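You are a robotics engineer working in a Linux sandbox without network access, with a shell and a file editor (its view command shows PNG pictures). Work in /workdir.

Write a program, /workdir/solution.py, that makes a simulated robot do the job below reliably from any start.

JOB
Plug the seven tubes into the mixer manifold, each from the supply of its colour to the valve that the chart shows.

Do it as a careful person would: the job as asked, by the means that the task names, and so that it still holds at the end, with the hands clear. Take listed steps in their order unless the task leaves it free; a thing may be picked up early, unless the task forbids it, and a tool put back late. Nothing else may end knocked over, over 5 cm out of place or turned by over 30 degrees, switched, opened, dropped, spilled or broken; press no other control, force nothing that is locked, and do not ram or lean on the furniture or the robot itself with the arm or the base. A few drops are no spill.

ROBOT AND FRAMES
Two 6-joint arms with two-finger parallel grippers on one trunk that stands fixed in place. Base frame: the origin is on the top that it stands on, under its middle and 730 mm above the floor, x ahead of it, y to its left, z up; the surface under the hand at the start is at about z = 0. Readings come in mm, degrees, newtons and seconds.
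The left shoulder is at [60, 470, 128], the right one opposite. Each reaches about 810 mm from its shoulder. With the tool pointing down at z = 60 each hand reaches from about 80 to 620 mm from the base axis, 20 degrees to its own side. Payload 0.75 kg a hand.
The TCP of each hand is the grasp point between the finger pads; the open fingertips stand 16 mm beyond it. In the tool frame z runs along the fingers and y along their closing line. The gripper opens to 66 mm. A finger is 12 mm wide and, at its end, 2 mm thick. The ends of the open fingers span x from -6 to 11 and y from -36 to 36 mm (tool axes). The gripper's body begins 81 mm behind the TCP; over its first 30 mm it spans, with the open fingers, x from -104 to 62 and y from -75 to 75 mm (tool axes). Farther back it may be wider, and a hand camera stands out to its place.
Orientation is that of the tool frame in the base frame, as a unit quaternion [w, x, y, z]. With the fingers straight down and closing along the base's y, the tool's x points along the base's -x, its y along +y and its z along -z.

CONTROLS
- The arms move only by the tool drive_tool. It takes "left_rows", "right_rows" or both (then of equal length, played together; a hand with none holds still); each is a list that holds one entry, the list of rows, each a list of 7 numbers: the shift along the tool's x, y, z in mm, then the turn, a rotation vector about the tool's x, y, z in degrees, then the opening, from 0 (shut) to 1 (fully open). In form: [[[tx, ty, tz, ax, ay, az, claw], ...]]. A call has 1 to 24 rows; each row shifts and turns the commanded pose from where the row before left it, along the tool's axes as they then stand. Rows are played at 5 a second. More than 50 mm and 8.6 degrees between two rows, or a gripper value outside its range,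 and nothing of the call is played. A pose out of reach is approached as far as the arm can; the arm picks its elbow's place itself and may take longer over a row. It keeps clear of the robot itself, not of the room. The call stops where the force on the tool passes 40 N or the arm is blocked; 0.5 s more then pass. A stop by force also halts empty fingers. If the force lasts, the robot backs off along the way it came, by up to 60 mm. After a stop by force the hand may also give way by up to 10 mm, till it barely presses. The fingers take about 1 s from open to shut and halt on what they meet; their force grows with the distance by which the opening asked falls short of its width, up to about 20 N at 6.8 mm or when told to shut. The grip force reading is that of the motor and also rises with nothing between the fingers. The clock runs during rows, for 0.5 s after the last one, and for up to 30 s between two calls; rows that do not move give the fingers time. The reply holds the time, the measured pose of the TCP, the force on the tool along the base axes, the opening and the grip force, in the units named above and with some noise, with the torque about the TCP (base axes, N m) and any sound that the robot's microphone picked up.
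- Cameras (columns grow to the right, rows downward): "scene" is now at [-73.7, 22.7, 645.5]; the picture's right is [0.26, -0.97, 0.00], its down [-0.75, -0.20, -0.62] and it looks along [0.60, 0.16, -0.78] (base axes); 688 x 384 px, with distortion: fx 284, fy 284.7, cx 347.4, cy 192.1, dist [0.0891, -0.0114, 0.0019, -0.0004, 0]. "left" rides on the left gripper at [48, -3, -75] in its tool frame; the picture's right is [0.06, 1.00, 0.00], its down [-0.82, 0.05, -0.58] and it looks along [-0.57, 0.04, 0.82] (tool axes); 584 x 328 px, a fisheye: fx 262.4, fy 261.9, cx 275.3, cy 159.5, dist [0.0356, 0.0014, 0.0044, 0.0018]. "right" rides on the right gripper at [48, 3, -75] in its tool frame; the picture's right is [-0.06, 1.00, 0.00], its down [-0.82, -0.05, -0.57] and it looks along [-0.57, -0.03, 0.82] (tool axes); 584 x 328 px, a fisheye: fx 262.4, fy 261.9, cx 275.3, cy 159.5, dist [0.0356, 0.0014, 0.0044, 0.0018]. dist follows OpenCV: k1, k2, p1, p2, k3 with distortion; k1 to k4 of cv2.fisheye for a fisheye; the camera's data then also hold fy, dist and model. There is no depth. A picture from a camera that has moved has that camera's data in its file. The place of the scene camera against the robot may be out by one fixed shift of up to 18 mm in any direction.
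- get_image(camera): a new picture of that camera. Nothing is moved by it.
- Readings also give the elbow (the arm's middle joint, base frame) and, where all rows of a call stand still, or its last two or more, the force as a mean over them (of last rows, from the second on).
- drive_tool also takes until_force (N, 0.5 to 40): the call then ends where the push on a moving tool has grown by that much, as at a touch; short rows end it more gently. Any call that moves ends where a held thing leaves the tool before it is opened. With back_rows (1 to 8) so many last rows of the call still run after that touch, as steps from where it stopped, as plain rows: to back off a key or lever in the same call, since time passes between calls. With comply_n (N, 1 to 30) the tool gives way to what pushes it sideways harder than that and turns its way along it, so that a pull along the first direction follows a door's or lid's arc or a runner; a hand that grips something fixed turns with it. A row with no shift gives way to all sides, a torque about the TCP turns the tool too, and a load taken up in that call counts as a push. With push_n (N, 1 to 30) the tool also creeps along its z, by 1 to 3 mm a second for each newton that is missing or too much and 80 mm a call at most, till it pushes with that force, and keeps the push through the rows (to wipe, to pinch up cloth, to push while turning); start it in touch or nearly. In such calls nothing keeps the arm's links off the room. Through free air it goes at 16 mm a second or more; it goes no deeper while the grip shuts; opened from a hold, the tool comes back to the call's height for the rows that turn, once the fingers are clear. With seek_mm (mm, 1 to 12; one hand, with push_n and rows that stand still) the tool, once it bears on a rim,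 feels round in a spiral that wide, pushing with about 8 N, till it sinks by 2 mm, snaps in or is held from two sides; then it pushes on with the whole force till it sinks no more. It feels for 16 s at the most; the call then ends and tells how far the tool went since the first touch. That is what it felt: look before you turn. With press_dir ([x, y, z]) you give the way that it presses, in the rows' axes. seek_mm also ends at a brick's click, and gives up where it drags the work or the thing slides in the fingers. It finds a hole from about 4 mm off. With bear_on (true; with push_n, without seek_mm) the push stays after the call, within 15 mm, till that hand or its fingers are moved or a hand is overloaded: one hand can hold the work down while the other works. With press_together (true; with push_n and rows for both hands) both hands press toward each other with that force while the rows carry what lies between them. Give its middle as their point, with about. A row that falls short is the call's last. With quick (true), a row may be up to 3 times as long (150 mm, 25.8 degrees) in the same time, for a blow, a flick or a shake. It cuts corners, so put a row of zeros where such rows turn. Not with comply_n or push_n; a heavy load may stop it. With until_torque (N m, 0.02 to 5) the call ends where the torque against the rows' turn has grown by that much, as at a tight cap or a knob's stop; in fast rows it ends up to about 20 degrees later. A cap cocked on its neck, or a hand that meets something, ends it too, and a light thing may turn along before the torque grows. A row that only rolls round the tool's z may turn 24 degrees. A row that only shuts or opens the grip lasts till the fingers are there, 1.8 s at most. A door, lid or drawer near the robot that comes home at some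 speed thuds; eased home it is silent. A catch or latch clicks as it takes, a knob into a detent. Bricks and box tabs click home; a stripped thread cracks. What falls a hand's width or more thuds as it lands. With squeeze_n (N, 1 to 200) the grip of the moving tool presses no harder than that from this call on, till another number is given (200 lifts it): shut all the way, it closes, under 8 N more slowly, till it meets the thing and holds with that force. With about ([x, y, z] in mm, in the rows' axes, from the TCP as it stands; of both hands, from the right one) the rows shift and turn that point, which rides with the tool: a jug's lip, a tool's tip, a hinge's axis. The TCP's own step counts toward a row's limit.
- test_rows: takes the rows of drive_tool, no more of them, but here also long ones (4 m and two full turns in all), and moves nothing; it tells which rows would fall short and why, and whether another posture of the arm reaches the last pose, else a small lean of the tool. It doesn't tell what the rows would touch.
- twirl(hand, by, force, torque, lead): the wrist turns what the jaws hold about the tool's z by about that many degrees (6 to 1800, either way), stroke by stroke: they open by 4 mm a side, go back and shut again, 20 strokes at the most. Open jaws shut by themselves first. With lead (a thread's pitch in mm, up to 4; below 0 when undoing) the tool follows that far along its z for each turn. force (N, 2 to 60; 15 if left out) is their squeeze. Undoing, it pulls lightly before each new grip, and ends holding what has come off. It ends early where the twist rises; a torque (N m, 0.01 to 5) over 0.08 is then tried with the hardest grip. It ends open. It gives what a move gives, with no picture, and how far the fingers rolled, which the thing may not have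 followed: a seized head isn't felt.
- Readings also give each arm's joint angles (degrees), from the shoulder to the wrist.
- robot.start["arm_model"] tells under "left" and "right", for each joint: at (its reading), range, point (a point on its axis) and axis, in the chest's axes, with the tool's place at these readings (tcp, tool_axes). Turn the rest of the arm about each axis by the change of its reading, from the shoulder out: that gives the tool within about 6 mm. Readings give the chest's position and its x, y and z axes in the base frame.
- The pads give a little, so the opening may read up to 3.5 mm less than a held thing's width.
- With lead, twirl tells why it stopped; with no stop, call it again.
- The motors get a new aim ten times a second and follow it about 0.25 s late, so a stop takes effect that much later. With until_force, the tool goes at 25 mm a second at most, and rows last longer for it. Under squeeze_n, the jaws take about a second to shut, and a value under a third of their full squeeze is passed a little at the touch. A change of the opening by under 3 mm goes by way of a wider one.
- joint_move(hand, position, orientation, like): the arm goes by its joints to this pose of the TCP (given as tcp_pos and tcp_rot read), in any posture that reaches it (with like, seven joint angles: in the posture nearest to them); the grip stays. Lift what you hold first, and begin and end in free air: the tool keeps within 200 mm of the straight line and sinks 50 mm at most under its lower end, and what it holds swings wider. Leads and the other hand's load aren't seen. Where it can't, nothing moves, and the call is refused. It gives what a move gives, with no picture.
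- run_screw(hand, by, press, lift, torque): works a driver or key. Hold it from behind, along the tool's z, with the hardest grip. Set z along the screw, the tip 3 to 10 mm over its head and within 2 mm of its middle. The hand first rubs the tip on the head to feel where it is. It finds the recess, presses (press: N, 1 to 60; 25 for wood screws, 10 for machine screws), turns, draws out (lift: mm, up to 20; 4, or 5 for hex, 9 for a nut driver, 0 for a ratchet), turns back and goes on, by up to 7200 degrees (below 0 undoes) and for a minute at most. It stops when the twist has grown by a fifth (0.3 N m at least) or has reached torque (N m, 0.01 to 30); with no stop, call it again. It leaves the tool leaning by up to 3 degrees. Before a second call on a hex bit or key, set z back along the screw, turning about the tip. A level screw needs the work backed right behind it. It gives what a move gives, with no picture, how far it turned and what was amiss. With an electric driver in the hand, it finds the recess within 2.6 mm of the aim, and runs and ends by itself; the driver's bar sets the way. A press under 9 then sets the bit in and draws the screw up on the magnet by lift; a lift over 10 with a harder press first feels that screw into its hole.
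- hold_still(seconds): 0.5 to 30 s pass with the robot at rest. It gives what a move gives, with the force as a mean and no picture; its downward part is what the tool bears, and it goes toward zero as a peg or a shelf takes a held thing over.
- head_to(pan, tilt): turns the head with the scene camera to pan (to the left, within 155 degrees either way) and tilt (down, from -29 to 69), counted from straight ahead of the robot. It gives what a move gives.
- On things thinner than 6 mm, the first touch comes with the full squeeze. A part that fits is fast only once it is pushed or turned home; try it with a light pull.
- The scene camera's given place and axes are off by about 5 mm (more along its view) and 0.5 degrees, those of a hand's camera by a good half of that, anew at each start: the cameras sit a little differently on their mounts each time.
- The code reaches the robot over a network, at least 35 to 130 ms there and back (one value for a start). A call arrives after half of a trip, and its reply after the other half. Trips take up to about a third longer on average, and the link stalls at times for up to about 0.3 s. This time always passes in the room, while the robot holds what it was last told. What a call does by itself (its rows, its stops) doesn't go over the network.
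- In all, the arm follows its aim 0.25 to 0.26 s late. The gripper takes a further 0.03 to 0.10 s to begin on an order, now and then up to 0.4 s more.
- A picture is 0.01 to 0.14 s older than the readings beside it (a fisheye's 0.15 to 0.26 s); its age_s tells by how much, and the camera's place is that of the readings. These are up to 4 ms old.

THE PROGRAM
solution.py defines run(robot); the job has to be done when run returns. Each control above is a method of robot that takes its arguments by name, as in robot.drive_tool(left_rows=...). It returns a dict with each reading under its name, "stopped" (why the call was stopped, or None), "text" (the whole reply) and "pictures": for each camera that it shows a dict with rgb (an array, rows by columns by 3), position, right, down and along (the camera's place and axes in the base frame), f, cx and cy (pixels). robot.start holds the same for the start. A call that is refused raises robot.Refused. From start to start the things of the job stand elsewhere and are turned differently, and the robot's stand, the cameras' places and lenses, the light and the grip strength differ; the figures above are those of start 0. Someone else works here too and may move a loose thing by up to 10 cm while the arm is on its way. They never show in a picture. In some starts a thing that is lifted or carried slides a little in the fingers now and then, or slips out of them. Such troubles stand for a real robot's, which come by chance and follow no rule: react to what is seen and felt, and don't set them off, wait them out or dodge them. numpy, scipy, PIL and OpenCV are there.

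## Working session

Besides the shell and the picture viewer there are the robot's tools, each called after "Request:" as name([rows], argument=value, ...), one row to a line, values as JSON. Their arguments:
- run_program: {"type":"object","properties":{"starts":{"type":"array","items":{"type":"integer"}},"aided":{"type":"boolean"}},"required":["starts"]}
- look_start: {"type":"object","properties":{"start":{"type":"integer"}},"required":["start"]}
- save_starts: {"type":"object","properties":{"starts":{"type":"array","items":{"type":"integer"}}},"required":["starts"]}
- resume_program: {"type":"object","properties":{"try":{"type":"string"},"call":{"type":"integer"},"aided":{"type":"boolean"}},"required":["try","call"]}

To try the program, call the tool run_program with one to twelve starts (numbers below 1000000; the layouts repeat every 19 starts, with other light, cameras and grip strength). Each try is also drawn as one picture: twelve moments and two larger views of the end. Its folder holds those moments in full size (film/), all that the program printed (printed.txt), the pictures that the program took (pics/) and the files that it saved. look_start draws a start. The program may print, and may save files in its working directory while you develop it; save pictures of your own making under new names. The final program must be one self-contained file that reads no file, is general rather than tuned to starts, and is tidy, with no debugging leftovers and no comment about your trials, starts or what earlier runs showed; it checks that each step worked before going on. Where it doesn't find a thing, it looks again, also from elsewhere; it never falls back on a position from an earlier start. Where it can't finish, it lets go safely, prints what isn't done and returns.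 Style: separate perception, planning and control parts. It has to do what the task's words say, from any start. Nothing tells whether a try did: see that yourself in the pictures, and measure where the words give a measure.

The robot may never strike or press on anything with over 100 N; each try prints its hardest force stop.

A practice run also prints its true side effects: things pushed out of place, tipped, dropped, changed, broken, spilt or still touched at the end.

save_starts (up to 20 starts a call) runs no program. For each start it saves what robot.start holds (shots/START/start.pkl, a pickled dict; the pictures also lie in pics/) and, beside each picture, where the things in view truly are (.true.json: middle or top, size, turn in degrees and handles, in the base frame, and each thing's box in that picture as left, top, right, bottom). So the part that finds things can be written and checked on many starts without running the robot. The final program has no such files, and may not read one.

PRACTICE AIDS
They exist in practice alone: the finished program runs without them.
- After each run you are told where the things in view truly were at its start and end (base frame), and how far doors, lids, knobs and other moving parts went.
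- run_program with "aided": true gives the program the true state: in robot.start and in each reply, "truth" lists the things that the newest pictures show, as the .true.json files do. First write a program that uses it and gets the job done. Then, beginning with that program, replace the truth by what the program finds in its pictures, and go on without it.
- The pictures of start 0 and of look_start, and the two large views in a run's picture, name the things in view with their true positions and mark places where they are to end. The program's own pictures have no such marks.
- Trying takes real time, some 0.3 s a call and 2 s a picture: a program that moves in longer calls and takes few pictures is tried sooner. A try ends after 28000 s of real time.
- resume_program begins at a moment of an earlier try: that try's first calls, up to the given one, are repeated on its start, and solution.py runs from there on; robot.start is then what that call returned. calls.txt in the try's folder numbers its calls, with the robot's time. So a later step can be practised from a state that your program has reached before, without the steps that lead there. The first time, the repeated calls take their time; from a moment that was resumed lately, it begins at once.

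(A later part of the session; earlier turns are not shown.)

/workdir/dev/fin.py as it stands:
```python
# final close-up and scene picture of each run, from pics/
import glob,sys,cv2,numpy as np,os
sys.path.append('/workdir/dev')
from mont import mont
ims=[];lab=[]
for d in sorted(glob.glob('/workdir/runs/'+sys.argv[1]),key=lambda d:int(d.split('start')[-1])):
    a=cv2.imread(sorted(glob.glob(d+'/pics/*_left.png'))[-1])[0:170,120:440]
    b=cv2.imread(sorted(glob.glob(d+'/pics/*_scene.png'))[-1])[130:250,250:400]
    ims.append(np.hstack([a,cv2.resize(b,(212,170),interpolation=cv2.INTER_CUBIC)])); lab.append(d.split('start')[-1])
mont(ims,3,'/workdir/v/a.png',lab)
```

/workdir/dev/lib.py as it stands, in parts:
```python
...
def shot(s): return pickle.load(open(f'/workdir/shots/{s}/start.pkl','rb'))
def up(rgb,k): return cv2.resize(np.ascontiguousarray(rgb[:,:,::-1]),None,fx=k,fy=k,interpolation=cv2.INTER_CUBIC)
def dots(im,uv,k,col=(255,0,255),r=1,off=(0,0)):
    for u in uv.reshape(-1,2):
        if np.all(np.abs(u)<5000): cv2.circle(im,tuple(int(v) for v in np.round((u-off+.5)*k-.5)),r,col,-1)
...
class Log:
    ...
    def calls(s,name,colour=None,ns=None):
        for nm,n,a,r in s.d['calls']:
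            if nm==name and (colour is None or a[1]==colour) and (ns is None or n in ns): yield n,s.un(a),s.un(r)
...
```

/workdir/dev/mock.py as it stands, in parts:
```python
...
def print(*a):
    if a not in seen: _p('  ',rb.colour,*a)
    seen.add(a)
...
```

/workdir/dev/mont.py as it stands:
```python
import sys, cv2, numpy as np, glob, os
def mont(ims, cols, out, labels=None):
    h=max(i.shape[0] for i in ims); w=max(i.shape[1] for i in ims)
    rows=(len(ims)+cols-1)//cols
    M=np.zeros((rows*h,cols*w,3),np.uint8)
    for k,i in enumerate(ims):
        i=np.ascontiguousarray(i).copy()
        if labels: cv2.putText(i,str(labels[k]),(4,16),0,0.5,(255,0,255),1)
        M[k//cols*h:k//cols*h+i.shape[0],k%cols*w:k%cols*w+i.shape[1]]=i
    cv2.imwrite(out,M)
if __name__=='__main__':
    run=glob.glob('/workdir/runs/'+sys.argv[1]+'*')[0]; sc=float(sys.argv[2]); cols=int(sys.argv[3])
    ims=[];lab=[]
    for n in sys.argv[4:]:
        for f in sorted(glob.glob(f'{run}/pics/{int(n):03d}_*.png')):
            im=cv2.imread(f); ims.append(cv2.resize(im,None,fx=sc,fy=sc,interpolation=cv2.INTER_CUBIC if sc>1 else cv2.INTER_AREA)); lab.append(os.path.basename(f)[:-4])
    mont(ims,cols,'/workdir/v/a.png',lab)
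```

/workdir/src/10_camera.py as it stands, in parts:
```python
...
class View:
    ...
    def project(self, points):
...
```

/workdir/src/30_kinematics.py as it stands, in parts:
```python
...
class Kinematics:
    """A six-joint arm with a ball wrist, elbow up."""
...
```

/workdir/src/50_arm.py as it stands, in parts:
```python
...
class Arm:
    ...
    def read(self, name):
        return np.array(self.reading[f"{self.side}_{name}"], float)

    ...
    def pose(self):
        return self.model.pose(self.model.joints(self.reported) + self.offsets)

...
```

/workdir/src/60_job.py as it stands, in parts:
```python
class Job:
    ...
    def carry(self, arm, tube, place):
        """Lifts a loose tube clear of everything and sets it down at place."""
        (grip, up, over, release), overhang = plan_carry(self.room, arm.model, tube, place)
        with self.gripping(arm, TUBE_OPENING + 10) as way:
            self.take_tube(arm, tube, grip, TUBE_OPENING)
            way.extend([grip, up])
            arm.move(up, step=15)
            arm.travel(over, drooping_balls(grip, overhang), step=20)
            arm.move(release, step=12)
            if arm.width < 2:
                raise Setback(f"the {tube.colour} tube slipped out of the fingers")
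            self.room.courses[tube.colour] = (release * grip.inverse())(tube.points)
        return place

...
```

Request:
run_program(starts=[0,1,2,5,7,9,11,17], aided=true)

```text
start 0: the program ran to its end; ended at 1329 s after 869 calls; force stops 0; side effects: none; picture: runs/054_start0/film.png
truly, at the start (base frame, mm): brown tube middle [448.0, 405.0, 5.0]; brown plug middle [327.0, 399.0, 7.0], turned 94.0 degrees; brown plug middle [570.0, 409.0, 7.0], turned 91.0 degrees; white tube middle [261.0, -110.0, 5.0]; white plug middle [140.0, -128.0, 7.0], turned 98.0 degrees; white plug middle [382.0, -93.0, 7.0], turned 98.0 degrees; yellow tube middle [481.0, 481.0, 5.0]; yellow plug middle [359.0, 475.0, 7.0], turned 93.0 degrees; yellow plug middle [603.0, 487.0, 7.0], turned 93.0 degrees; green tube middle [349.0, -2.0, 5.0]; green plug middle [227.0, 1.0, 7.0], turned 89.0 degrees; green plug middle [471.0, -5.0, 7.0], turned 89.0 degrees; orange tube middle [366.0, 370.0, 5.0]; orange plug middle [244.0, 368.0, 7.0], turned 91.0 degrees; orange plug middle [488.0, 373.0, 7.0], turned 91.0 degrees; blue tube middle [369.0, -52.0, 5.0]
truly, at the end (base frame, mm): brown tube middle [401.0, 253.0, 105.0]; brown plug middle [366.0, 212.0, 40.0], turned -122.0 degrees; brown plug middle [435.0, 289.0, 41.0], turned -38.0 degrees; white tube middle [397.0, 269.0, 105.0]; white plug middle [437.0, 251.0, 40.0], turned -179.0 degrees; white plug middle [363.0, 287.0, 40.0], turned -1.0 degrees; yellow tube middle [404.0, 193.0, 106.0]; yellow plug middle [367.0, 174.0, 40.0], turned -132.0 degrees; yellow plug middle [438.0, 213.0, 40.0], turned -83.0 degrees; green tube middle [405.0, 214.0, 104.0]; green plug middle [439.0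, 176.0, 40.0], turned 139.0 degrees; green plug middle [365.0, 249.0, 42.0], turned 46.0 degrees; orange tube middle [406.0, 100.0, 105.0]; orange plug middle [371.0, 60.0, 40.0], turned -131.0 degrees; orange plug middle [440.0, 137.0, 40.0], turned -37.0 degrees; blue tube middle [401.0, 116.0, 105.0]

start 1: the program ran to its end; ended at 1473 s after 901 calls; force stops 0; side effects: none; picture: runs/054_start1/film.png
truly, at the start (base frame, mm): brown tube middle [455.0, 437.0, 5.0]; brown plug middle [335.0, 417.0, 7.0], turned 98.0 degrees; brown plug middle [575.0, 462.0, 7.0], turned 102.0 degrees; white tube middle [505.0, -88.0, 5.0]; white plug middle [386.0, -116.0, 7.0], turned 101.0 degrees; white plug middle [621.0, -52.0, 7.0], turned 109.0 degrees; yellow tube middle [294.0, 508.0, 6.0]; yellow plug middle [214.0, 416.0, 7.0], turned 140.0 degrees; yellow plug middle [381.0, 593.0, 7.0], turned 133.0 degrees; green tube middle [324.0, -5.0, 5.0]; green plug middle [209.0, -44.0, 7.0], turned 111.0 degrees; green plug middle [442.0, 27.0, 7.0], turned 103.0 degrees; orange tube middle [304.0, 340.0, 5.0]; orange plug middle [189.0, 302.0, 7.0], turned 108.0 degrees; orange plug middle [420.0, 379.0, 7.0], turned 108.0 degrees; blue tube middle [409.0, -25.0, 5.0]
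truly, at the end (base frame, mm): brown tube middle [339.0, 259.0, 105.0]; brown plug middle [304.0, 219.0, 40.0], turned 154.0 degrees; brown plug middle [372.0, 299.0, 41.0], turned 1.0 degrees; white tube middle [334.0, 276.0, 105.0]; white plug middle [374.0, 261.0, 41.0], turned 136.0 degrees; white plug middle [300.0, 295.0, 40.0], turned 54.0 degrees; yellow tube middle [343.0, 203.0, 106.0]; yellow plug middle [306.0, 181.0, 40.0], turned -178.0 degrees; yellow plug middle [376.0, 223.0, 40.0], turned -44.0 degrees; green tube middle [344.0, 221.0, 103.0]; green plug middle [379.0, 185.0, 40.0], turned 179.0 degrees; green plug middle [302.0, 257.0, 41.0], turned 10.0 degrees; orange tube middle [348.0, 109.0, 105.0]; orange plug middle [314.0, 68.0, 41.0], turned -176.0 degrees; orange plug middle [381.0, 147.0, 40.0], turned 1.0 degrees; blue tube middle [343.0, 125.0, 105.0]

start 2: the program ran to its end; ended at 1835 s after 1147 calls; force stops 0; side effects: none; picture: runs/054_start2/film.png
truly, at the start (base frame, mm): brown tube middle [285.0, 392.0, 24.0]; brown plug middle [223.0, 496.0, 8.0], turned -149.0 degrees; brown plug middle [345.0, 287.0, 42.0], turned -151.0 degrees; white tube middle [340.0, -124.0, 5.0]; white plug middle [221.0, -99.0, 7.0], turned 78.0 degrees; white plug middle [460.0, -149.0, 7.0], turned 78.0 degrees; yellow tube middle [305.0, 405.0, 11.0]; yellow plug middle [199.0, 345.0, 8.0], turned -61.0 degrees; yellow plug middle [410.0, 467.0, 7.0], turned -59.0 degrees; green tube middle [389.0, 1.0, 5.0]; green plug middle [267.0, 5.0, 7.0], turned 88.0 degrees; green plug middle [510.0, -3.0, 7.0], turned 88.0 degrees; orange tube middle [367.0, 387.0, 6.0]; orange plug middle [245.0, 392.0, 8.0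], turned -4.0 degrees; orange plug middle [489.0, 375.0, 8.0], turned 174.0 degrees; blue tube middle [288.0, -24.0, 5.0]
truly, at the end (base frame, mm): brown tube middle [349.0, 270.0, 104.0]; brown plug middle [398.0, 288.0, 40.0], turned 135.0 degrees; brown plug middle [303.0, 246.0, 40.0], turned 44.0 degrees; white tube middle [228.0, 158.0, 32.0]; white plug middle [345.0, 128.0, 40.0], turned 72.0 degrees; white plug middle [110.0, 167.0, 9.0], turned 93.0 degrees; yellow tube middle [330.0, 215.0, 106.0]; yellow plug middle [288.0, 211.0, 41.0], turned -133.0 degrees; yellow plug middle [369.0, 218.0, 40.0], turned -45.0 degrees; green tube middle [336.0, 231.0, 104.0]; green plug middle [355.0, 183.0, 41.0], turned -136.0 degrees; green plug middle [317.0, 281.0, 40.0], turned -94.0 degrees; orange tube middle [291.0, 123.0, 104.0]; orange plug middle [245.0, 105.0, 40.0], turned 138.0 degrees; orange plug middle [340.0, 148.0, 40.0], turned 2.0 degrees; blue tube middle [311.0, 153.0, 85.0]

start 5: the program ran to its end; ended at 2165 s after 1279 calls; force stops 0; side effects: none; picture: runs/054_start5/film.png
truly, at the start (base frame, mm): brown tube middle [194.0, 357.0, 6.0]; brown plug middle [82.0, 309.0, 7.0], turned 115.0 degrees; brown plug middle [310.0, 397.0, 7.0], turned 109.0 degrees; white tube middle [284.0, -105.0, 5.0]; white plug middle [162.0, -110.0, 7.0], turned 92.0 degrees; white plug middle [406.0, -101.0, 7.0], turned 92.0 degrees; yellow tube middle [322.0, 554.0, 5.0]; yellow plug middle [201.0, 569.0, 7.0], turned 83.0 degrees; yellow plug middle [443.0, 539.0, 7.0], turned 83.0 degrees; green tube middle [238.0, 20.0, 5.0]; green plug middle [116.0, 35.0, 7.0], turned 83.0 degrees; green plug middle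 [359.0, 6.0, 7.0], turned 83.0 degrees; orange tube middle [206.0, 354.0, 9.0]; orange plug middle [84.0, 346.0, 8.0], turned 95.0 degrees; orange plug middle [328.0, 357.0, 8.0], turned 90.0 degrees; blue tube middle [281.0, -41.0, 5.0]
truly, at the end (base frame, mm): brown tube middle [276.0, 255.0, 104.0]; brown plug middle [235.0, 220.0, 40.0], turned 149.0 degrees; brown plug middle [313.0, 290.0, 41.0], turned 5.0 degrees; white tube middle [270.0, 272.0, 106.0]; white plug middle [310.0, 252.0, 41.0], turned -134.0 degrees; white plug middle [241.0, 296.0, 40.0], turned -124.0 degrees; yellow tube middle [239.0, 25.0, 79.0]; yellow plug middle [211.0, -72.0, 12.0], turned 16.0 degrees; yellow plug middle [262.0, 116.0, 157.0], turned 26.0 degrees; green tube middle [270.0, 216.0, 103.0]; green plug middle [304.0, 177.0, 40.0], turned 90.0 degrees; green plug middle [238.0, 258.0, 40.0], turned 147.0 degrees; orange tube middle [263.0, 105.0, 105.0]; orange plug middle [224.0, 69.0, 40.0], turned -148.0 degrees; orange plug middle [301.0, 138.0, 41.0], turned -43.0 degrees; blue tube middle [258.0, 124.0, 106.0]

start 7: the program ran to its end; ended at 1470 s after 925 calls; force stops 0; side effects: none; picture: runs/054_start7/film.png
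truly, at the start (base frame, mm): brown tube middle [308.0, 441.0, 11.0]; brown plug middle [200.0, 497.0, 11.0], turned 25.0 degrees; brown plug middle [419.0, 391.0, 9.0], turned 50.0 degrees; white tube middle [358.0, -98.0, 5.0]; white plug middle [236.0, -103.0, 7.0], turned 93.0 degrees; white plug middle [480.0, -92.0, 7.0], turned 93.0 degrees; yellow tube middle [313.0, 441.0, 6.0]; yellow plug middle [205.0, 384.0, 7.0], turned 119.0 degrees; yellow plug middle [420.0, 498.0, 7.0], turned 117.0 degrees; green tube middle [303.0, 39.0, 5.0]; green plug middle [193.0, 92.0, 7.0], turned 61.0 degrees; green plug middle [418.0, -2.0, 7.0], turned 74.0 degrees; orange tube middle [450.0, 389.0, 5.0]; orange plug middle [330.0, 367.0, 7.0], turned 99.0 degrees; orange plug middle [569.0, 414.0, 7.0], turned 102.0 degrees; blue tube middle [460.0, -73.0, 5.0]
truly, at the end (base frame, mm): brown tube middle [376.0, 266.0, 105.0]; brown plug middle [338.0, 227.0, 41.0], turned -147.0 degrees; brown plug middle [411.0, 301.0, 41.0], turned -44.0 degrees; white tube middle [372.0, 284.0, 105.0]; white plug middle [411.0, 264.0, 40.0], turned -180.0 degrees; white plug middle [339.0, 303.0, 40.0], turned -14.0 degrees; yellow tube middle [375.0, 208.0, 106.0]; yellow plug middle [336.0, 190.0, 40.0], turned 147.0 degrees; yellow plug middle [410.0, 225.0, 40.0], turned -42.0 degrees; green tube middle [377.0, 227.0, 103.0]; green plug middle [409.0, 188.0, 40.0], turned -178.0 degrees; green plug middle [338.0, 265.0, 40.0], turned -25.0 degrees; orange tube middle [372.0, 113.0, 105.0]; orange plug middle [335.0, 76.0, 40.0], turned -107.0 degrees; orange plug middle [407.0, 149.0, 40.0], turned -42.0 degrees; blue tube middle [369.0, 129.0, 105.0]

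start 9: the program ran to its end; ended at 2687 s after 1828 calls; force stops 1, the hardest at 50 N; side effects: none; picture: runs/054_start9/film.png
truly, at the start (base frame, mm): brown tube middle [268.0, 371.0, 5.0]; brown plug middle [147.0, 356.0, 7.0], turned 97.0 degrees; brown plug middle [389.0, 387.0, 7.0], turned 97.0 degrees; white tube middle [457.0, -84.0, 5.0]; white plug middle [335.0, -87.0, 7.0], turned 91.0 degrees; white plug middle [579.0, -81.0, 7.0], turned 91.0 degrees; yellow tube middle [333.0, 509.0, 5.0]; yellow plug middle [211.0, 511.0, 7.0], turned 89.0 degrees; yellow plug middle [455.0, 506.0, 7.0], turned 89.0 degrees; green tube middle [372.0, 9.0, 5.0]; green plug middle [250.0, 3.0, 7.0], turned 93.0 degrees; green plug middle [493.0, 15.0, 7.0], turned 93.0 degrees; orange tube middle [352.0, 402.0, 5.0]; orange plug middle [232.0, 421.0, 7.0], turned 81.0 degrees; orange plug middle [473.0, 384.0, 7.0], turned 81.0 degrees; blue tube middle [266.0, -49.0, 5.0]
truly, at the end (base frame, mm): brown tube middle [352.0, 259.0, 81.0]; brown plug middle [310.0, 236.0, 42.0], turned -130.0 degrees; brown plug middle [399.0, 290.0, 40.0], turned -36.0 degrees; white tube middle [161.0, 153.0, 7.0]; white plug middle [193.0, 271.0, 7.0], turned 172.0 degrees; white plug middle [124.0, 37.0, 8.0], turned 163.0 degrees; yellow tube middle [340.0, 209.0, 106.0]; yellow plug middle [299.0, 199.0, 41.0], turned -132.0 degrees; yellow plug middle [379.0, 216.0, 40.0], turned -43.0 degrees; green tube middle [347.0, 219.0, 102.0]; green plug middle [369.0, 179.0, 40.0], turned 128.0 degrees; green plug middle [319.0, 271.0, 41.0], turned 38.0 degrees; orange tube middle [315.0, 115.0, 106.0]; orange plug middle [270.0, 89.0,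 41.0], turned -101.0 degrees; orange plug middle [358.0, 142.0, 41.0], turned -43.0 degrees; blue tube middle [315.0, 138.0, 106.0]

start 11: the program ran to its end; ended at 1959 s after 1174 calls; force stops 1, the hardest at 52 N; side effects: none; picture: runs/054_start11/film.png
truly, at the start (base frame, mm): brown tube middle [319.0, 376.0, 5.0]; brown plug middle [221.0, 303.0, 7.0], turned 127.0 degrees; brown plug middle [418.0, 446.0, 7.0], turned 124.0 degrees; white tube middle [451.0, -126.0, 5.0]; white plug middle [334.0, -92.0, 7.0], turned 74.0 degrees; white plug middle [568.0, -160.0, 7.0], turned 74.0 degrees; yellow tube middle [469.0, 476.0, 5.0]; yellow plug middle [347.0, 475.0, 7.0], turned 90.0 degrees; yellow plug middle [591.0, 476.0, 7.0], turned 90.0 degrees; green tube middle [307.0, 13.0, 5.0]; green plug middle [185.0, 16.0, 7.0], turned 89.0 degrees; green plug middle [429.0, 10.0, 7.0], turned 89.0 degrees; orange tube middle [353.0, 419.0, 9.0]; orange plug middle [264.0, 502.0, 7.0], turned -134.0 degrees; orange plug middle [449.0, 345.0, 7.0], turned -126.0 degrees; blue tube middle [297.0, -42.0, 5.0]
truly, at the end (base frame, mm): brown tube middle [368.0, 272.0, 104.0]; brown plug middle [335.0, 231.0, 40.0], turned -106.0 degrees; brown plug middle [405.0, 309.0, 40.0], turned 1.0 degrees; white tube middle [218.0, 88.0, 17.0]; white plug middle [329.0, 131.0, 43.0], turned -159.0 degrees; white plug middle [102.0, 53.0, 7.0], turned -88.0 degrees; yellow tube middle [372.0, 214.0, 106.0]; yellow plug middle [335.0, 194.0, 40.0], turned 154.0 degrees; yellow plug middle [407.0, 233.0, 40.0], turned -87.0 degrees; green tube middle [372.0, 232.0, 103.0]; green plug middle [407.0, 195.0, 40.0], turned 133.0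 degrees; green plug middle [333.0, 269.0, 40.0], turned 43.0 degrees; orange tube middle [375.0, 118.0, 105.0]; orange plug middle [408.0, 156.0, 40.0], turned 94.0 degrees; orange plug middle [339.0, 80.0, 40.0], turned 74.0 degrees; blue tube middle [369.0, 137.0, 105.0]

start 17: the program ran to its end; ended at 1378 s after 891 calls; force stops 0; side effects: none; picture: runs/054_start17/film.png
truly, at the start (base frame, mm): brown tube middle [525.0, 453.0, 7.0]; brown plug middle [407.0, 484.0, 8.0], turned 74.0 degrees; brown plug middle [644.0, 426.0, 7.0], turned 78.0 degrees; white tube middle [335.0, -122.0, 5.0]; white plug middle [218.0, -158.0, 7.0], turned 107.0 degrees; white plug middle [451.0, -86.0, 7.0], turned 107.0 degrees; yellow tube middle [299.0, 489.0, 5.0]; yellow plug middle [179.0, 468.0, 7.0], turned 100.0 degrees; yellow plug middle [420.0, 510.0, 7.0], turned 99.0 degrees; green tube middle [313.0, -11.0, 5.0]; green plug middle [191.0, -15.0, 7.0], turned 92.0 degrees; green plug middle [435.0, -7.0, 7.0], turned 92.0 degrees; orange tube middle [550.0, 445.0, 12.0]; orange plug middle [464.0, 358.0, 8.0], turned -135.0 degrees; orange plug middle [642.0, 523.0, 8.0], turned 40.0 degrees; blue tube middle [467.0, -63.0, 5.0]
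truly, at the end (base frame, mm): brown tube middle [425.0, 263.0, 105.0]; brown plug middle [383.0, 229.0, 41.0], turned -132.0 degrees; brown plug middle [464.0, 294.0, 41.0], turned -74.0 degrees; white tube middle [423.0, 282.0, 105.0]; white plug middle [459.0, 257.0, 40.0], turned -168.0 degrees; white plug middle [392.0, 304.0, 40.0], turned -19.0 degrees; yellow tube middle [417.0, 207.0, 106.0]; yellow plug middle [377.0, 191.0, 40.0], turned -135.0 degrees; yellow plug middle [454.0, 219.0, 41.0], turned -35.0 degrees; green tube middle [421.0, 225.0, 103.0]; green plug middle [449.0, 182.0, 40.0], turned -173.0 degrees; green plug middle [387.0, 267.0, 41.0], turned 0.0 degrees; orange tube middle [404.0, 109.0, 104.0]; orange plug middle [362.0, 79.0, 40.0], turned -102.0 degrees; orange plug middle [443.0, 143.0, 40.0], turned -84.0 degrees; blue tube middle [399.0, 129.0, 106.0]
```

```bash
cd /workdir; for s in 0 1 7 17 2 5; do echo "== $s"; grep -E "FAULT|SETBACK|Not done|All seven|thud" runs/054_start$s/printed.txt | sed -E "s/\[ *-?[0-9.]+ +[-0-9. ]+\]$//; s/SETBACK \[.*'([a-z_]+)'\]/S \1/; s/^\[([0-9]+) [0-9]+\]/\1/; s/ the / /; s/'//g; s/ out of the fingers//" | cut -c1-90 | tr '\n' ';'; echo; done
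```

```text
== 0
102 FAULT (arch, 0.82);109 S see_held red plug slipped ;168 FAULT (carry, 0.84);170 heard: thud;174 S carry blue tube slipped ;210 FAULT (raise, 0.99);218 S see_held blue plug sits badly in the fingers ;392 FAULT (carry, 0.66);394 heard: thud;398 S carry green tube slipped ;517 FAULT (carry, 0.92);520 heard: thud;524 S carry yellow tube slipped ;785 FAULT (arch, 0.95);793 S see_held brown plug slipped ;814 FAULT (arch, 0.73);821 S see_held brown plug slipped ;All seven tubes are plugged in as chart shows.;
== 1
49 FAULT (carry, 0.87);51 heard: thud;55 S carry red tube slipped ;213 FAULT (arch, 0.37);220 S see_held blue plug slipped ;291 FAULT (raise, 0.34);293 heard: thud;299 S see_held orange plug slipped ;442 FAULT (arch, 0.36);449 S see_held green plug slipped ;502 FAULT (carry, 0.43);504 heard: thud, thud;508 S carry yellow tube slipped ;617 FAULT (carry, 0.3);619 heard: thud, thud;623 S carry white tube slipped ;661 FAULT (raise, 0.35);663 heard: thud;669 S see_held white plug slipped ;792 FAULT (raise, 0.95);795 heard: thud, thud;800 S see_held brown plug slipped ;All seven tubes are plugged in as chart shows.;
== 7
76 FAULT (carry, 0.57);78 heard: thud;82 S carry red tube slipped ;186 FAULT (carry, 0.93);188 heard: thud;192 S carry blue tube slipped ;211 FAULT (carry, 0.57);213 heard: thud, thud;217 S carry blue tube slipped ;309 FAULT (arch, 0.8);316 S see_held blue plug slipped ;422 FAULT (arch, 0.77);429 S see_held orange plug slipped ;449 FAULT (arch, 0.64);456 S see_held orange plug slipped ;575 FAULT (arch, 0.7);582 S see_held green plug slipped ;689 FAULT (arch, 0.9);697 S see_held yellow plug slipped ;All seven tubes are plugged in as chart shows.;
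== 17
289 FAULT (carry, 0.62);291 heard: thud;295 S carry orange tube slipped ;328 FAULT (raise, 0.31);330 heard: thud;336 S see_held orange plug slipped ;352 FAULT (raise, 0.45);354 heard: thud;359 S see_held orange plug slipped ;427 FAULT (arch, 0.76);434 S see_held orange plug slipped ;576 FAULT (carry, 0.34);578 heard: thud;582 S carry yellow tube slipped ;650 FAULT (arch, 0.95);657 S see_held yellow plug slipped ;All seven tubes are plugged in as chart shows.;
== 2
78 FAULT (carry, 0.94);81 heard: thud;85 S carry red tube slipped ;240 FAULT (arch, 0.46);247 S see_held blue plug slipped ;268 FAULT (arch, 0.98);276 S see_held blue plug slipped ;300 S find_free_plug free blue plug was not found ;362 FAULT (carry, 0.77);364 heard: thud, thud;368 S carry yellow tube slipped ;404 FAULT (raise, 0.36);406 heard: thud;411 S see_held orange plug slipped ;657 FAULT (arch, 0.52);664 S see_held yellow plug slipped ;737 FAULT (raise, 0.96);745 S see_held white plug slipped ;764 S take_tube fingers missed the white tube ;782 S take_tube fingers missed the white tube ;804 FAULT (carry, 0.73);806 heard: thud;810 S carry white tube slipped ;848 FAULT (raise, 0.54);855 S see_held white plug slipped ;927 FAULT (arch, 0.8);934 S see_held brown plug slipped ;985 S plan_swing white tube cannot be drawn from under the manifold ;991 S plan_swing white tube cannot be drawn from under the manifold ;997 S plan_swing white tube cannot be drawn from under the manifold ;1003 S plan_swing white tube cannot be drawn from under the manifold ;1010 S plan_lever manifold cannot be levered up ;1049 S hover white plug has moved ;1078 S plug_supply white tube is not where it was laid ;1097 S take_tube fingers missed the white tube ;1113 S take_tube fingers missed the white tube ;1134 S take_tube fingers missed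 the white tube ;Not done: white supply, white valve.;
== 5
67 FAULT (raise, 0.81);70 heard: thud;75 S see_held red plug slipped ;365 FAULT (carry, 0.84);371 S carry green tube slipped ;387 FAULT (raise, 0.82);390 heard: thud;395 S see_held green plug slipped ;434 FAULT (raise, 0.32);436 heard: thud;442 S see_held green plug slipped ;478 FAULT (raise, 0.31);480 heard: thud;486 S see_held green plug slipped ;507 FAULT (carry, 0.88);509 heard: thud, thud;513 S carry green tube slipped ;528 FAULT (carry, 0.74);531 heard: thud, thud;535 S carry yellow tube slipped ;571 FAULT (raise, 0.31);573 heard: thud, thud;579 S see_held yellow plug slipped ;615 S take_plug fingers missed the yellow plug ;632 FAULT (raise, 0.74);640 S see_held yellow plug slipped ;688 S plan_swing yellow tube cannot be drawn from under the manifold ;756 FAULT (arch, 0.68);763 S see_held white plug slipped ;872 FAULT (arch, 0.38);879 S see_held brown plug slipped ;930 S plan_swing yellow tube cannot be drawn from under the manifold ;936 S plan_swing yellow tube cannot be drawn from under the manifold ;942 S plan_swing yellow tube cannot be drawn from under the manifold ;948 S plan_swing yellow tube cannot be drawn from under the manifold ;954 S plan_swing yellow tube cannot be drawn from under the manifold ;960 S plan_swing yellow tube cannot be drawn from under the manifold ;966 S plan_swing yellow tube cannot be drawn from under the manifold ;972 S plan_swing yellow tube cannot be drawn from under the manifold ;978 S plan_swing yellow tube cannot be drawn from under the manifold ;984 S plan_swing yellow tube cannot be drawn from under the manifold ;990 S plan_swing yellow tube cannot be drawn from under the manifold ;996 S plan_swing yellow tube cannot be drawn from under the manifold ;1073 S first_in_reach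 arm cannot bring the plug to its socket ;1092 S first_in_reach arm cannot bring the plug to its socket ;1135 S plan_swing yellow tube cannot be drawn from under the manifold ;1141 S plan_swing yellow tube cannot be drawn from under the manifold ;1147 S plan_swing yellow tube cannot be drawn from under the manifold ;1153 S plan_swing yellow tube cannot be drawn from under the manifold ;1159 S plan_swing yellow tube cannot be drawn from under the manifold ;1173 S plan_swing yellow tube cannot be drawn from under the manifold ;1179 S plan_swing yellow tube cannot be drawn from under the manifold ;1185 S plan_swing yellow tube cannot be drawn from under the manifold ;1191 S plan_swing yellow tube cannot be drawn from under the manifold ;1197 S plan_swing yellow tube cannot be drawn from under the manifold ;1203 S plan_swing yellow tube cannot be drawn from under the manifold ;1209 S plan_swing yellow tube cannot be drawn from under the manifold ;1215 S plan_swing yellow tube cannot be drawn from under the manifold ;1221 S plan_swing yellow tube cannot be drawn from under the manifold ;1227 S plan_swing yellow tube cannot be drawn from under the manifold ;1233 S plan_swing yellow tube cannot be drawn from under the manifold ;1239 S plan_swing yellow tube cannot be drawn from under the manifold ;1245 S plan_swing yellow tube cannot be drawn from under the manifold ;1251 S plan_swing yellow tube cannot be drawn from under the manifold ;1257 S plan_swing yellow tube cannot be drawn from under the manifold ;1263 S plan_swing yellow tube cannot be drawn from under the manifold ;1269 S plan_swing yellow tube cannot be drawn from under the manifold ;Not done: yellow supply, yellow valve.;
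```

```bash
cd /workdir && for s in 9 11; do echo "== $s"; grep -E "FAULT|SETBACK|Not done|All seven|thud" runs/054_start$s/printed.txt | sed -E "s/\[ *-?[0-9.]+ +[-0-9. ]+\]$//; s/SETBACK \[.*'([a-z_]+)'\]/S \1/; s/^\[([0-9]+) [0-9]+\]/\1/; s/ the / /; s/'//g; s/ out of the fingers//" | cut -c1-120 | tr '\n' ';'; echo; done; python3 dev/fin.py '054*'
```

```text
== 9
50 FAULT (carry, 0.5);52 heard: thud, thud;56 S carry red tube slipped ;181 FAULT (raise, 0.87);189 S see_held blue plug slipped ;197 heard: thud;198 S plan_swing blue tube cannot be drawn from under the manifold ;231 FAULT (raise, 0.74);239 S see_held blue plug slipped ;242 heard: thud;261 FAULT (carry, 0.91);263 heard: thud;267 S carry blue tube slipped ;417 FAULT (arch, 0.68);424 S see_held orange plug slipped ;675 FAULT (raise, 0.75);678 heard: thud;683 S see_held white plug slipped ;720 S play left arm fell short: stopped in row 4 (left hand): the force on the tool passed its limit at 50 N (the readin;728 S unpin white tube lies too far under the manifold ;734 S unpin white tube lies too far under the manifold ;740 S unpin white tube lies too far under the manifold ;861 S insert brown plug did not click in ;947 S insert brown plug did not click in ;1138 S insert white plug did not click in ;1206 S insert white plug did not click in ;1279 S insert white plug did not click in ;1349 S insert white plug did not click in ;1437 S insert white plug did not click in ;1519 S insert white plug did not click in ;1591 S insert white plug did not click in ;1658 S insert white plug did not click in ;1745 S insert white plug did not click in ;1814 S insert white plug did not click in ;Not done: white supply, white valve.;
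== 11
238 FAULT (carry, 0.45);240 heard: thud;245 S carry orange tube slipped ;317 FAULT (arch, 0.39);324 S see_held orange plug slipped ;344 FAULT (arch, 0.58);351 S see_held orange plug slipped ;371 FAULT (arch, 0.6);378 S see_held orange plug slipped ;398 FAULT (arch, 0.64);405 S see_held orange plug slipped ;568 FAULT (raise, 0.92);573 heard: thud;576 S see_held yellow plug slipped ;706 FAULT (raise, 0.56);708 heard: thud, thud;713 S see_held white plug slipped ;731 S take_tube fingers missed the white tube ;740 S plan_swing white tube cannot be drawn from under the manifold ;753 S play left arm fell short: stopped in row 4 (left hand): the force on the tool passed its limit at 52 N (the readin;776 S take_tube fingers missed the white tube ;813 FAULT (raise, 0.74);816 heard: thud;821 S see_held brown plug slipped ;940 S take_tube fingers missed the white tube ;949 S plan_swing white tube cannot be drawn from under the manifold ;955 S plan_swing white tube cannot be drawn from under the manifold ;961 S plan_swing white tube cannot be drawn from under the manifold ;967 S plan_swing white tube cannot be drawn from under the manifold ;973 S plan_swing white tube cannot be drawn from under the manifold ;979 S plan_swing white tube cannot be drawn from under the manifold ;985 S plan_swing white tube cannot be drawn from under the manifold ;991 S plan_swing white tube cannot be drawn from under the manifold ;1010 S plan_lever manifold cannot be levered up ;1018 S plan_swing white tube cannot be drawn from under the manifold ;1024 S plan_swing white tube cannot be drawn from under the manifold ;1030 S plan_swing white tube cannot be drawn from under the manifold ;1036 S plan_swing white tube cannot be drawn from under the manifold ;1042 S plan_swing white tube cannot be drawn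 from under the manifold ;1048 S plan_swing white tube cannot be drawn from under the manifold ;1054 S plan_swing white tube cannot be drawn from under the manifold ;1068 S plan_swing white tube cannot be drawn from under the manifold ;1074 S plan_swing white tube cannot be drawn from under the manifold ;1080 S plan_swing white tube cannot be drawn from under the manifold ;1086 S plan_swing white tube cannot be drawn from under the manifold ;1092 S plan_swing white tube cannot be drawn from under the manifold ;1098 S plan_swing white tube cannot be drawn from under the manifold ;1104 S plan_swing white tube cannot be drawn from under the manifold ;1110 S plan_swing white tube cannot be drawn from under the manifold ;1116 S plan_swing white tube cannot be drawn from under the manifold ;1122 S plan_swing white tube cannot be drawn from under the manifold ;1128 S plan_swing white tube cannot be drawn from under the manifold ;1134 S plan_swing white tube cannot be drawn from under the manifold ;1140 S plan_swing white tube cannot be drawn from under the manifold ;1146 S plan_swing white tube cannot be drawn from under the manifold ;1152 S plan_swing white tube cannot be drawn from under the manifold ;1158 S plan_swing white tube cannot be drawn from under the manifold ;1164 S plan_swing white tube cannot be drawn from under the manifold ;Not done: white supply, white valve.;
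```

View /workdir/v/a.png

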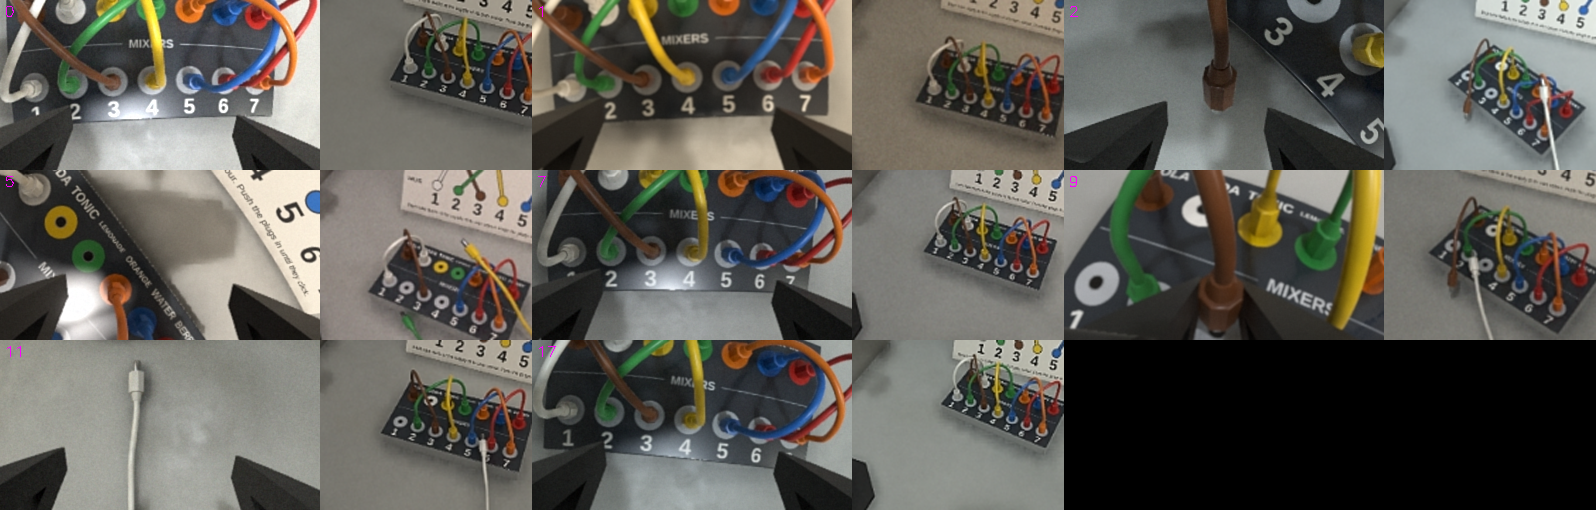

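```bash
cd /workdir && sed -n 30,162p src/32_room.py; cat > dev/t69.py <<'E'
exec(open('dev/lib.py').read())
ims=[];lab=[]
for run,c,lo,hi in (('054_start2','white',746,764),('054_start11','white',714,731),('054_start11','white',741,753),('054_start9','white',700,720),('054_start5','yellow',680,688),('054_start9','blue',190,198)):
    L=Log(run)
    n,a,r=[x for x in L.calls('trace_tube',c,range(lo,hi+1)) if len(x[1][0])==2][-1]
    print(run,n,[v.id for v in a[0]],r.points[[0,-1]].round().tolist(),'z',r.points[::10,2].round(),'seen',r.seen[::10].round(1),[t['centre'] for t in a[0][0].truth if t['name'].startswith(c)])
    v=a[0][0]; im=up(v.rgb,1); dots(im,v.project(r.points[::2]),1); ims.append(im[:,60:500].copy()); lab.append(f'{run} {n}')
mont(ims,3,'v/a.png',lab)
E
python3 dev/t69.py
```

```text
    return np.insert(0.85 * (reach * unit(level(grip.R[:, 0])) - np.abs(reach) * Z) @ grip.R, 3, 10, axis=1)


def bent_tube(first, second):
    """The likely course of a tube between two plug poses."""
    t = np.linspace(0, 1, 100)[:, None]
    a, b = first(SLEEVE_END * Z), second(SLEEVE_END * Z)
    for handle in range(30, 160, 4):
        c, d = a - handle * first.R[:, 2], b - handle * second.R[:, 2]
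        curve = (1 - t) ** 3 * a + 3 * t * (1 - t) * ((1 - t) * c + t * d) + t ** 3 * b
        if length(np.diff(curve, axis=0)).sum() > PLUG_SPACING + 2 * SLEEVE_END:
            break
    return np.vstack([np.linspace(first.p, a, 10), curve, np.linspace(b, second.p, 10)])


class Room:
    """What is known of the bench: the fixtures, and where each tube lies or is plugged."""

    LIMITS = np.array([(-60, -470, -1e3), (BACK_WALL, SIDE_WALL, 1e3)])

    def __init__(self):
        self.manifold = self.home = self.chart = None
        self.supplies, self.valves = [], []
        self.courses = {}
        self.plugged = {}

    def socket_of(self, colour, row):
        return row, (self.supplies, self.valves)[row].index(colour)

    def seat(self, socket):
        """The pose of a plug that is home in the socket."""
        return self.manifold * Pose(SOCKETS[socket] + BODY_HALF * Z, plug_axes(-Z, X))

    def move_manifold(self, pose):
        shift, self.manifold = pose * self.manifold.inverse(), pose
        self.courses.update({colour: shift(self.courses[colour]) for colour in self.plugged.values()})

    def footprint_distance(self, points):
        return box_distance(self.manifold.local(points)[:, :2], -MANIFOLD_HALF, MANIFOLD_HALF)

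    def pinned_points(self, tube):
        """The tube's points under the manifold, in the manifold's frame."""
        under = (self.footprint_distance(tube.points) < 2.5) & (tube.points[:, 2] < 12)
        return self.manifold.local(tube.points[under])

    def solid_distance(self, points):
        """Distance from the walls, the manifold, the chart and the robot's stands."""
        half = np.append(MANIFOLD_HALF, 0)
        distances = [
            -box_distance(points, *self.LIMITS),
            box_distance(self.manifold.local(points), -half - 80 * Z, half),
            box_distance(self.chart.local(points), (-100, CHART_SIDES[0], -200), (CHART_LENGTH, CHART_SIDES[1], 5)),
            length(points[..., :2]) - 50,
            box_distance(np.abs(points), (0, 365, -50), (165, 575, 80))]
        return np.min(distances, axis=0)

    def tube_distance(self, points, skip=()):
        balls = [tube_balls(course) for colour, course in self.courses.items() if colour not in skip]
        if not balls:
            return np.full(np.shape(points)[:-1], 1e3)
        balls = np.vstack(balls)
        distance, nearest = cKDTree(balls[:, :3]).query(points)
        return distance - balls[nearest, 3]

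    def clearances(self, tools, balls, skip=()):
        """For each tool pose, the distance of the hand's balls from solid things and from tubes."""
        centres, radii = np.array([tool(balls[:, :3]) for tool in tools]), balls[:, 3]
        above = np.where(radii > 15, centres[..., 2], 1e3)
        return ((np.minimum(self.solid_distance(centres), above) - radii).min(1),
                (self.tube_distance(centres, skip) - radii).min(1))


def direct_path(model, start, goal, step=30.0):
    """Poses that swing evenly round the shoulder, with the wrist's joints turning evenly too."""
    q0, q1 = model.joints(start), model.joints(goal)
    ends = np.array([start.p, goal.p]) - level(model.shoulder)
    polar = np.column_stack([length(level(ends)), bearing(ends), ends[:, 2]])
    count = int(max(length(goal.p - start.p) / step, np.abs(q1 - q0).max() / 12)) + 1
    while True:
        path = [Pose(level(model.shoulder + radius * heading(angle), z), model.pose(q).R)
                for (radius, angle, z), q in zip(np.linspace(*polar, count + 1), np.linspace(q0, q1, count + 1))]
        swing = max(length(turn_vector(a.R.T @ b.R)) for a, b in zip(path, path[1:])) / min(7.5, step / 2)
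        if swing <= 1:
            return path[1:]
        count = int(count * swing) + 1


def path_through(model, stops, step=30.0):
    legs = [(a, b) for a, b in zip(stops, stops[1:]) if not (np.allclose(a.p, b.p) and np.allclose(a.R, b.R))]
    return [pose for a, b in legs for pose in direct_path(model, a, b, step)] or stops[-1:]


def detours(room, model, start, goal):
    """Lists of stops between two poses, from the shortest way to the widest."""
    def upright(pose):
        out = level(pose.p - model.shoulder)
        return Pose(pose.p + max(320 - length(out), 0) * unit(out), turn_onto(pose.R[:, 2], -Z) @ pose.R)

    outer = max(room.manifold.local([start.p, goal.p])[:, 1], key=abs)
    corner = room.manifold(np.append((MANIFOLD_HALF + 70) * [-1, np.sign(outer)], 0))
    lifted = [[Pose(level(end.p, max(end.p[2], top)), end.R) for end in (start, goal)] for top in range(20, 330, 50)]
    yield from lifted
    for a, b in lifted:
        across = direct_path(model, a, b)
        middle = across[len(across) // 2]
        inward = 70 * unit(level(room.manifold(-150 * X) - middle.p))
        yield from ([a, Pose(level(corner, max(a.p[2], b.p[2])), middle.R), b], [a, upright(middle), b], [a], [b],
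                    [a, a.shifted(inward), b.shifted(inward), b], [upright(a), b], [a, upright(b)],
                    [upright(a), upright(b)])


def plan_route(room, model, start, goal, balls, step):
    """The first path that keeps the hand clear, or else the one that comes nearest to it."""
    need = np.minimum(np.min(room.clearances([start, goal], balls), axis=0) - 3, 25)
    least = min(model.margin(start) - 2, 0)
    routes = []
    for stops in detours(room, model, start, goal):
        if min(map(model.margin, stops)) < least:
            continue
        path = path_through(model, [start, *stops, goal], step)
        places = np.array([pose.p for pose in path])
        wanted = np.min([need[i] + 0.15 * length(places - end.p) for i, end in enumerate((start, goal))], axis=0)
        clearances = room.clearances(path, balls)
        if clearances[0].min() < min(*need, 0) - 10 or min(map(model.margin, path)) < least:
            continue
        solid, loose = clearances - np.minimum(wanted, 25)
        slack = min(solid.min(), 0.5 * loose.min())
        if slack >= 0:
            return path
        routes.append((slack, path))
    if not routes:
        raise Setback("the arm has no free way")
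    return max(routes, key=lambda route: route[0] - 0.03 * len(route[1]))[1]
054_start2 753 [173, 174] [[56.0, 250.0, 3.0], [283.0, 295.0, 21.0]] z [ 3.  3.  3.  3.  3.  4.  9. 13. 19. 21. 26. 29.] seen [0.  0.  0.  0.  0.  0.  1.  1.  0.9 0.8 0.7 0.9] [[292.0, 294.0, 33.0], [411.0, 317.0, 39.0], [174.0, 277.0, 9.0]]
054_start11 721 [164, 165] [[94.0, 50.0, 4.0], [310.0, 131.0, 4.0]] z [ 4.  7.  7.  7. 11. 13. 13. 15. 15. 19. 23. 15.] seen [1.  0.9 0.8 0.8 0.9 0.9 0.9 0.6 0.7 0.4 0.6 0.1] [[216.0, 92.0, 17.0], [326.0, 138.0, 43.0], [102.0, 53.0, 7.0]]
054_start11 746 [171, 172] [[95.0, 50.0, 4.0], [310.0, 126.0, 5.0]] z [ 4.  7.  7. 11. 13. 13. 17. 18. 19. 24. 28. 17.] seen [1.  0.9 0.8 0.8 0.9 0.9 0.9 0.9 0.9 0.7 0.5 0. ] [[217.0, 91.0, 17.0], [328.0, 134.0, 43.0], [102.0, 54.0, 7.0]]
054_start9 713 [160, 161] [[137.0, 96.0, 13.0], [260.0, 293.0, 3.0]] z [13. 13. 13. 12. 12. 13. 13. 14. 14.  7.  3.  3.] seen [1.  0.8 0.7 0.8 0.6 0.9 0.9 0.6 0.8 0.6 0.  0. ] [[213.0, 193.0, 14.0], [306.0, 257.0, 44.0], [139.0, 98.0, 7.0]]
054_start5 688 [143, 144] [[205.0, -45.0, 10.0], [317.0, 123.0, 3.0]] z [10. 23. 37. 49. 48. 35. 20.  7.  3.  3.  3.  3.] seen [1.  1.  1.  0.9 0.1 0.  0.  0.  0.  0.  0.  0. ] [[231.0, 47.0, 96.0], [199.0, -39.0, 16.0], [270.0, 140.0, 163.0]]
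054_start9 198 [47, 48] [[177.0, 46.0, 7.0], [379.0, 73.0, 3.0]] z [ 7. 12. 24. 36. 46. 40. 47. 51. 47. 33. 19.  6.] seen [1.  1.  1.  0.9 0.3 0.3 0.9 0.8 0.  0.  0.  0. ] [[264.0, 57.0, 67.0]]
```

View /workdir/v/a.png

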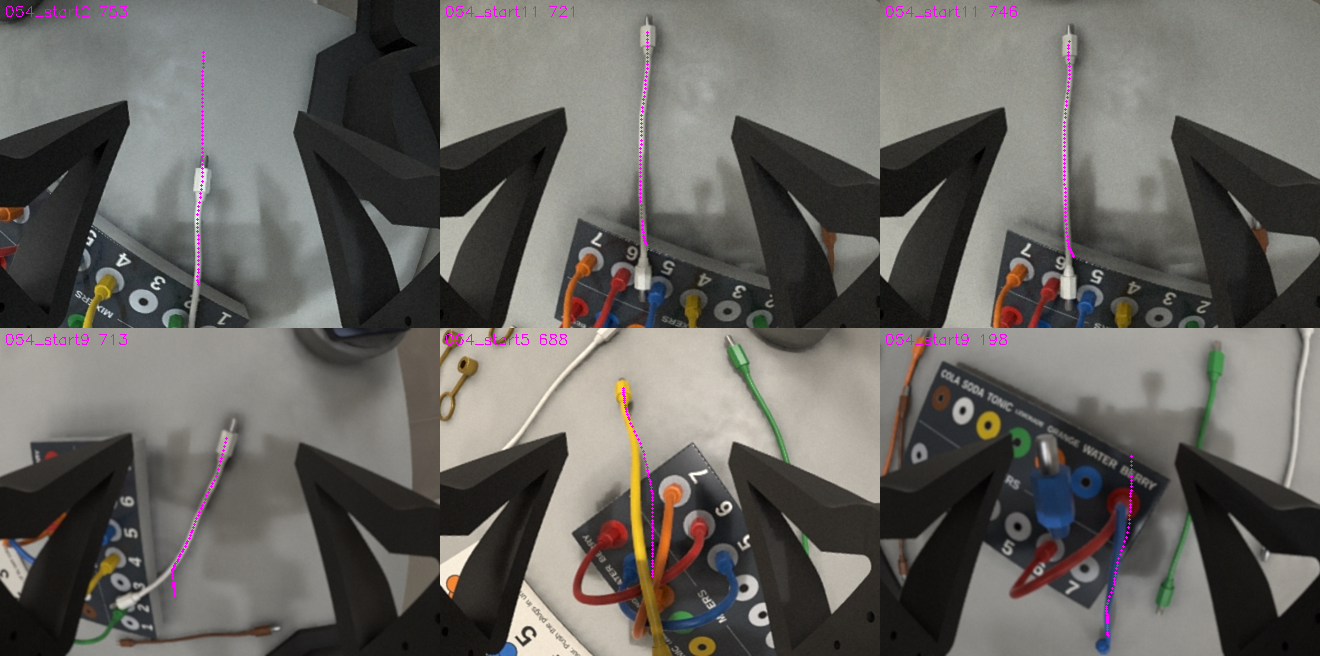

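```bash
cd /workdir && cat > dev/t70.py <<'E'
exec(open('dev/lib.py').read())
for run,lo,hi in (('054_start11',729,731),('054_start11',746,753),('054_start2',762,764),('054_start9',713,720),('054_start9',1085,1100)):
    L=Log(run); print(run)
    for m in L.d['moves']:
        if lo<=m[1]<=hi: print(' ',m[0][0],m[1],Kinematics(shot(0),m[0]).pose(m[3]).p.round(),'F',m[7],'w',m[9],'err',m[10].round(1))
print([(i,v['n']) for i,v in enumerate(L.d['views']) if 1075<v['n']<1115 or 805<v['n']<830 or 710<v['n']<722])
E
python3 dev/t70.py; grep -hE "^\[(753|720) " runs/054_start11/printed.txt runs/054_start9/printed.txt | cut -c1-80;  grep -hE "^\[(746|713) .*plan_" runs/054_start11/printed.txt runs/054_start9/printed.txt | cut -c1-130
```

```text
054_start11
  l 729 [276. 107.  17.] F [-3.8  1.7  3.1] w 27.9 err [-4.6 -1.5 -0.7]
  l 730 [276. 107.  16.] F [-4.8  1.8  6.1] w 27.9 err [-4.7 -1.1 -1.2]
  l 731 [277. 107.  15.] F [-3.8  1.6  7.9] w 1.4 err [-3.  -1.6 -1.3]
054_start11
  l 748 [274. 105.  65.] F [ 1.7 -4.2 -1.4] w 28.0 err [ 5.1  1.5 -1.1]
  l 750 [278. 104.  44.] F [-6.2  7.3 22. ] w 26.5 err [ 1.1 -2.3  9.3]
054_start2
  l 762 [177. 279.  19.] F [ 0.6 -0.4  1.7] w 19.8 err [0.  1.  0.9]
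  l 763 [177. 279.  19.] F [0.5 1.  8.3] w 20.0 err [0.  1.  0.8]
  l 764 [176. 280.  19.] F [ 1.   3.2 11.6] w 13.9 err [-0.2  1.2  0.7]
054_start9
  l 714 [223. 214.  58.] F [ 0.4 -0.5  1.6] w 38.0 err [-2.3 -0.1 -0.6]
  l 715 [234. 233.  36.] F [ 0.  -0.3  1.5] w 38.0 err [-1.5 -0.2 -1.3]
  l 717 [242. 241.  31.] F [-2.2 -4.4  2.4] w 27.8 err [-5.1 -5.2  3.7]
054_start9
  l 1085 [189. 240.  16.] F [-0.8 -6.8  3.4] w 28.0 err [-0.9 -2.3  2.9]
  l 1086 [192. 242.  16.] F [ 1.2 -5.2  2.5] w 13.5 err [ 1.4 -1.1  3. ]
  l 1089 [396. 259. 113.] F [-4.5 -1.2  3.4] w 13.5 err [-0.7 -3.5  1.4]
  l 1090 [397. 259. 113.] F [-3.8 -0.1  3.3] w 13.5 err [-0.4 -3.2  1. ]
  l 1093 [397. 258.  90.] F [-4.9 -1.1  6.3] w 13.5 err [-1.5 -5.1  2.8]
  l 1096 [398. 259.  82.] F [-1.1 -2.8  8.7] w 13.5 err [-1.1 -3.2  0.7]
  l 1097 [399. 261.  77.] F [-2.4 -3.5 10. ] w 13.5 err [-0.5 -1.5 -0.2]
  l 1098 [399. 261.  75.] F [-6.9 -3.8  8.8] w 13.5 err [-0.1 -1.2 -0.3]
  l 1099 [402. 261.  74.] F [-6.7 -3.   8.8] w 13.5 err [ 2.5 -1.4  0.3]
  l 1100 [399. 264.  74.] F [ 0.5 -4.2  7.6] w 13.5 err [0.1 1.3 0.7]
[(160, 711), (161, 713), (162, 716), (189, 808), (190, 810), (191, 820), (192, 828), (232, 1077), (233, 1079), (234, 1083), (235, 1087), (236, 1091), (237, 1092), (238, 1094), (239, 1095), (240, 1104), (241, 1113)]
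[753 1229] SETBACK ['move', 'follow', '_faulty', 'play'] the left arm fell short
[720 1144] SETBACK ['move', 'follow', '_faulty', 'play'] the left arm fell short
[746 1216] plan_swing white lever [50. 45.] grip [280.3 113.9  17.1] out [287.9  27.8  21.8]
[746 1192] plan_carry brown grip [261.8 370.2  17. ] z [  0.   0. -10.] release [157.8 154.9  23. ] over 138
```

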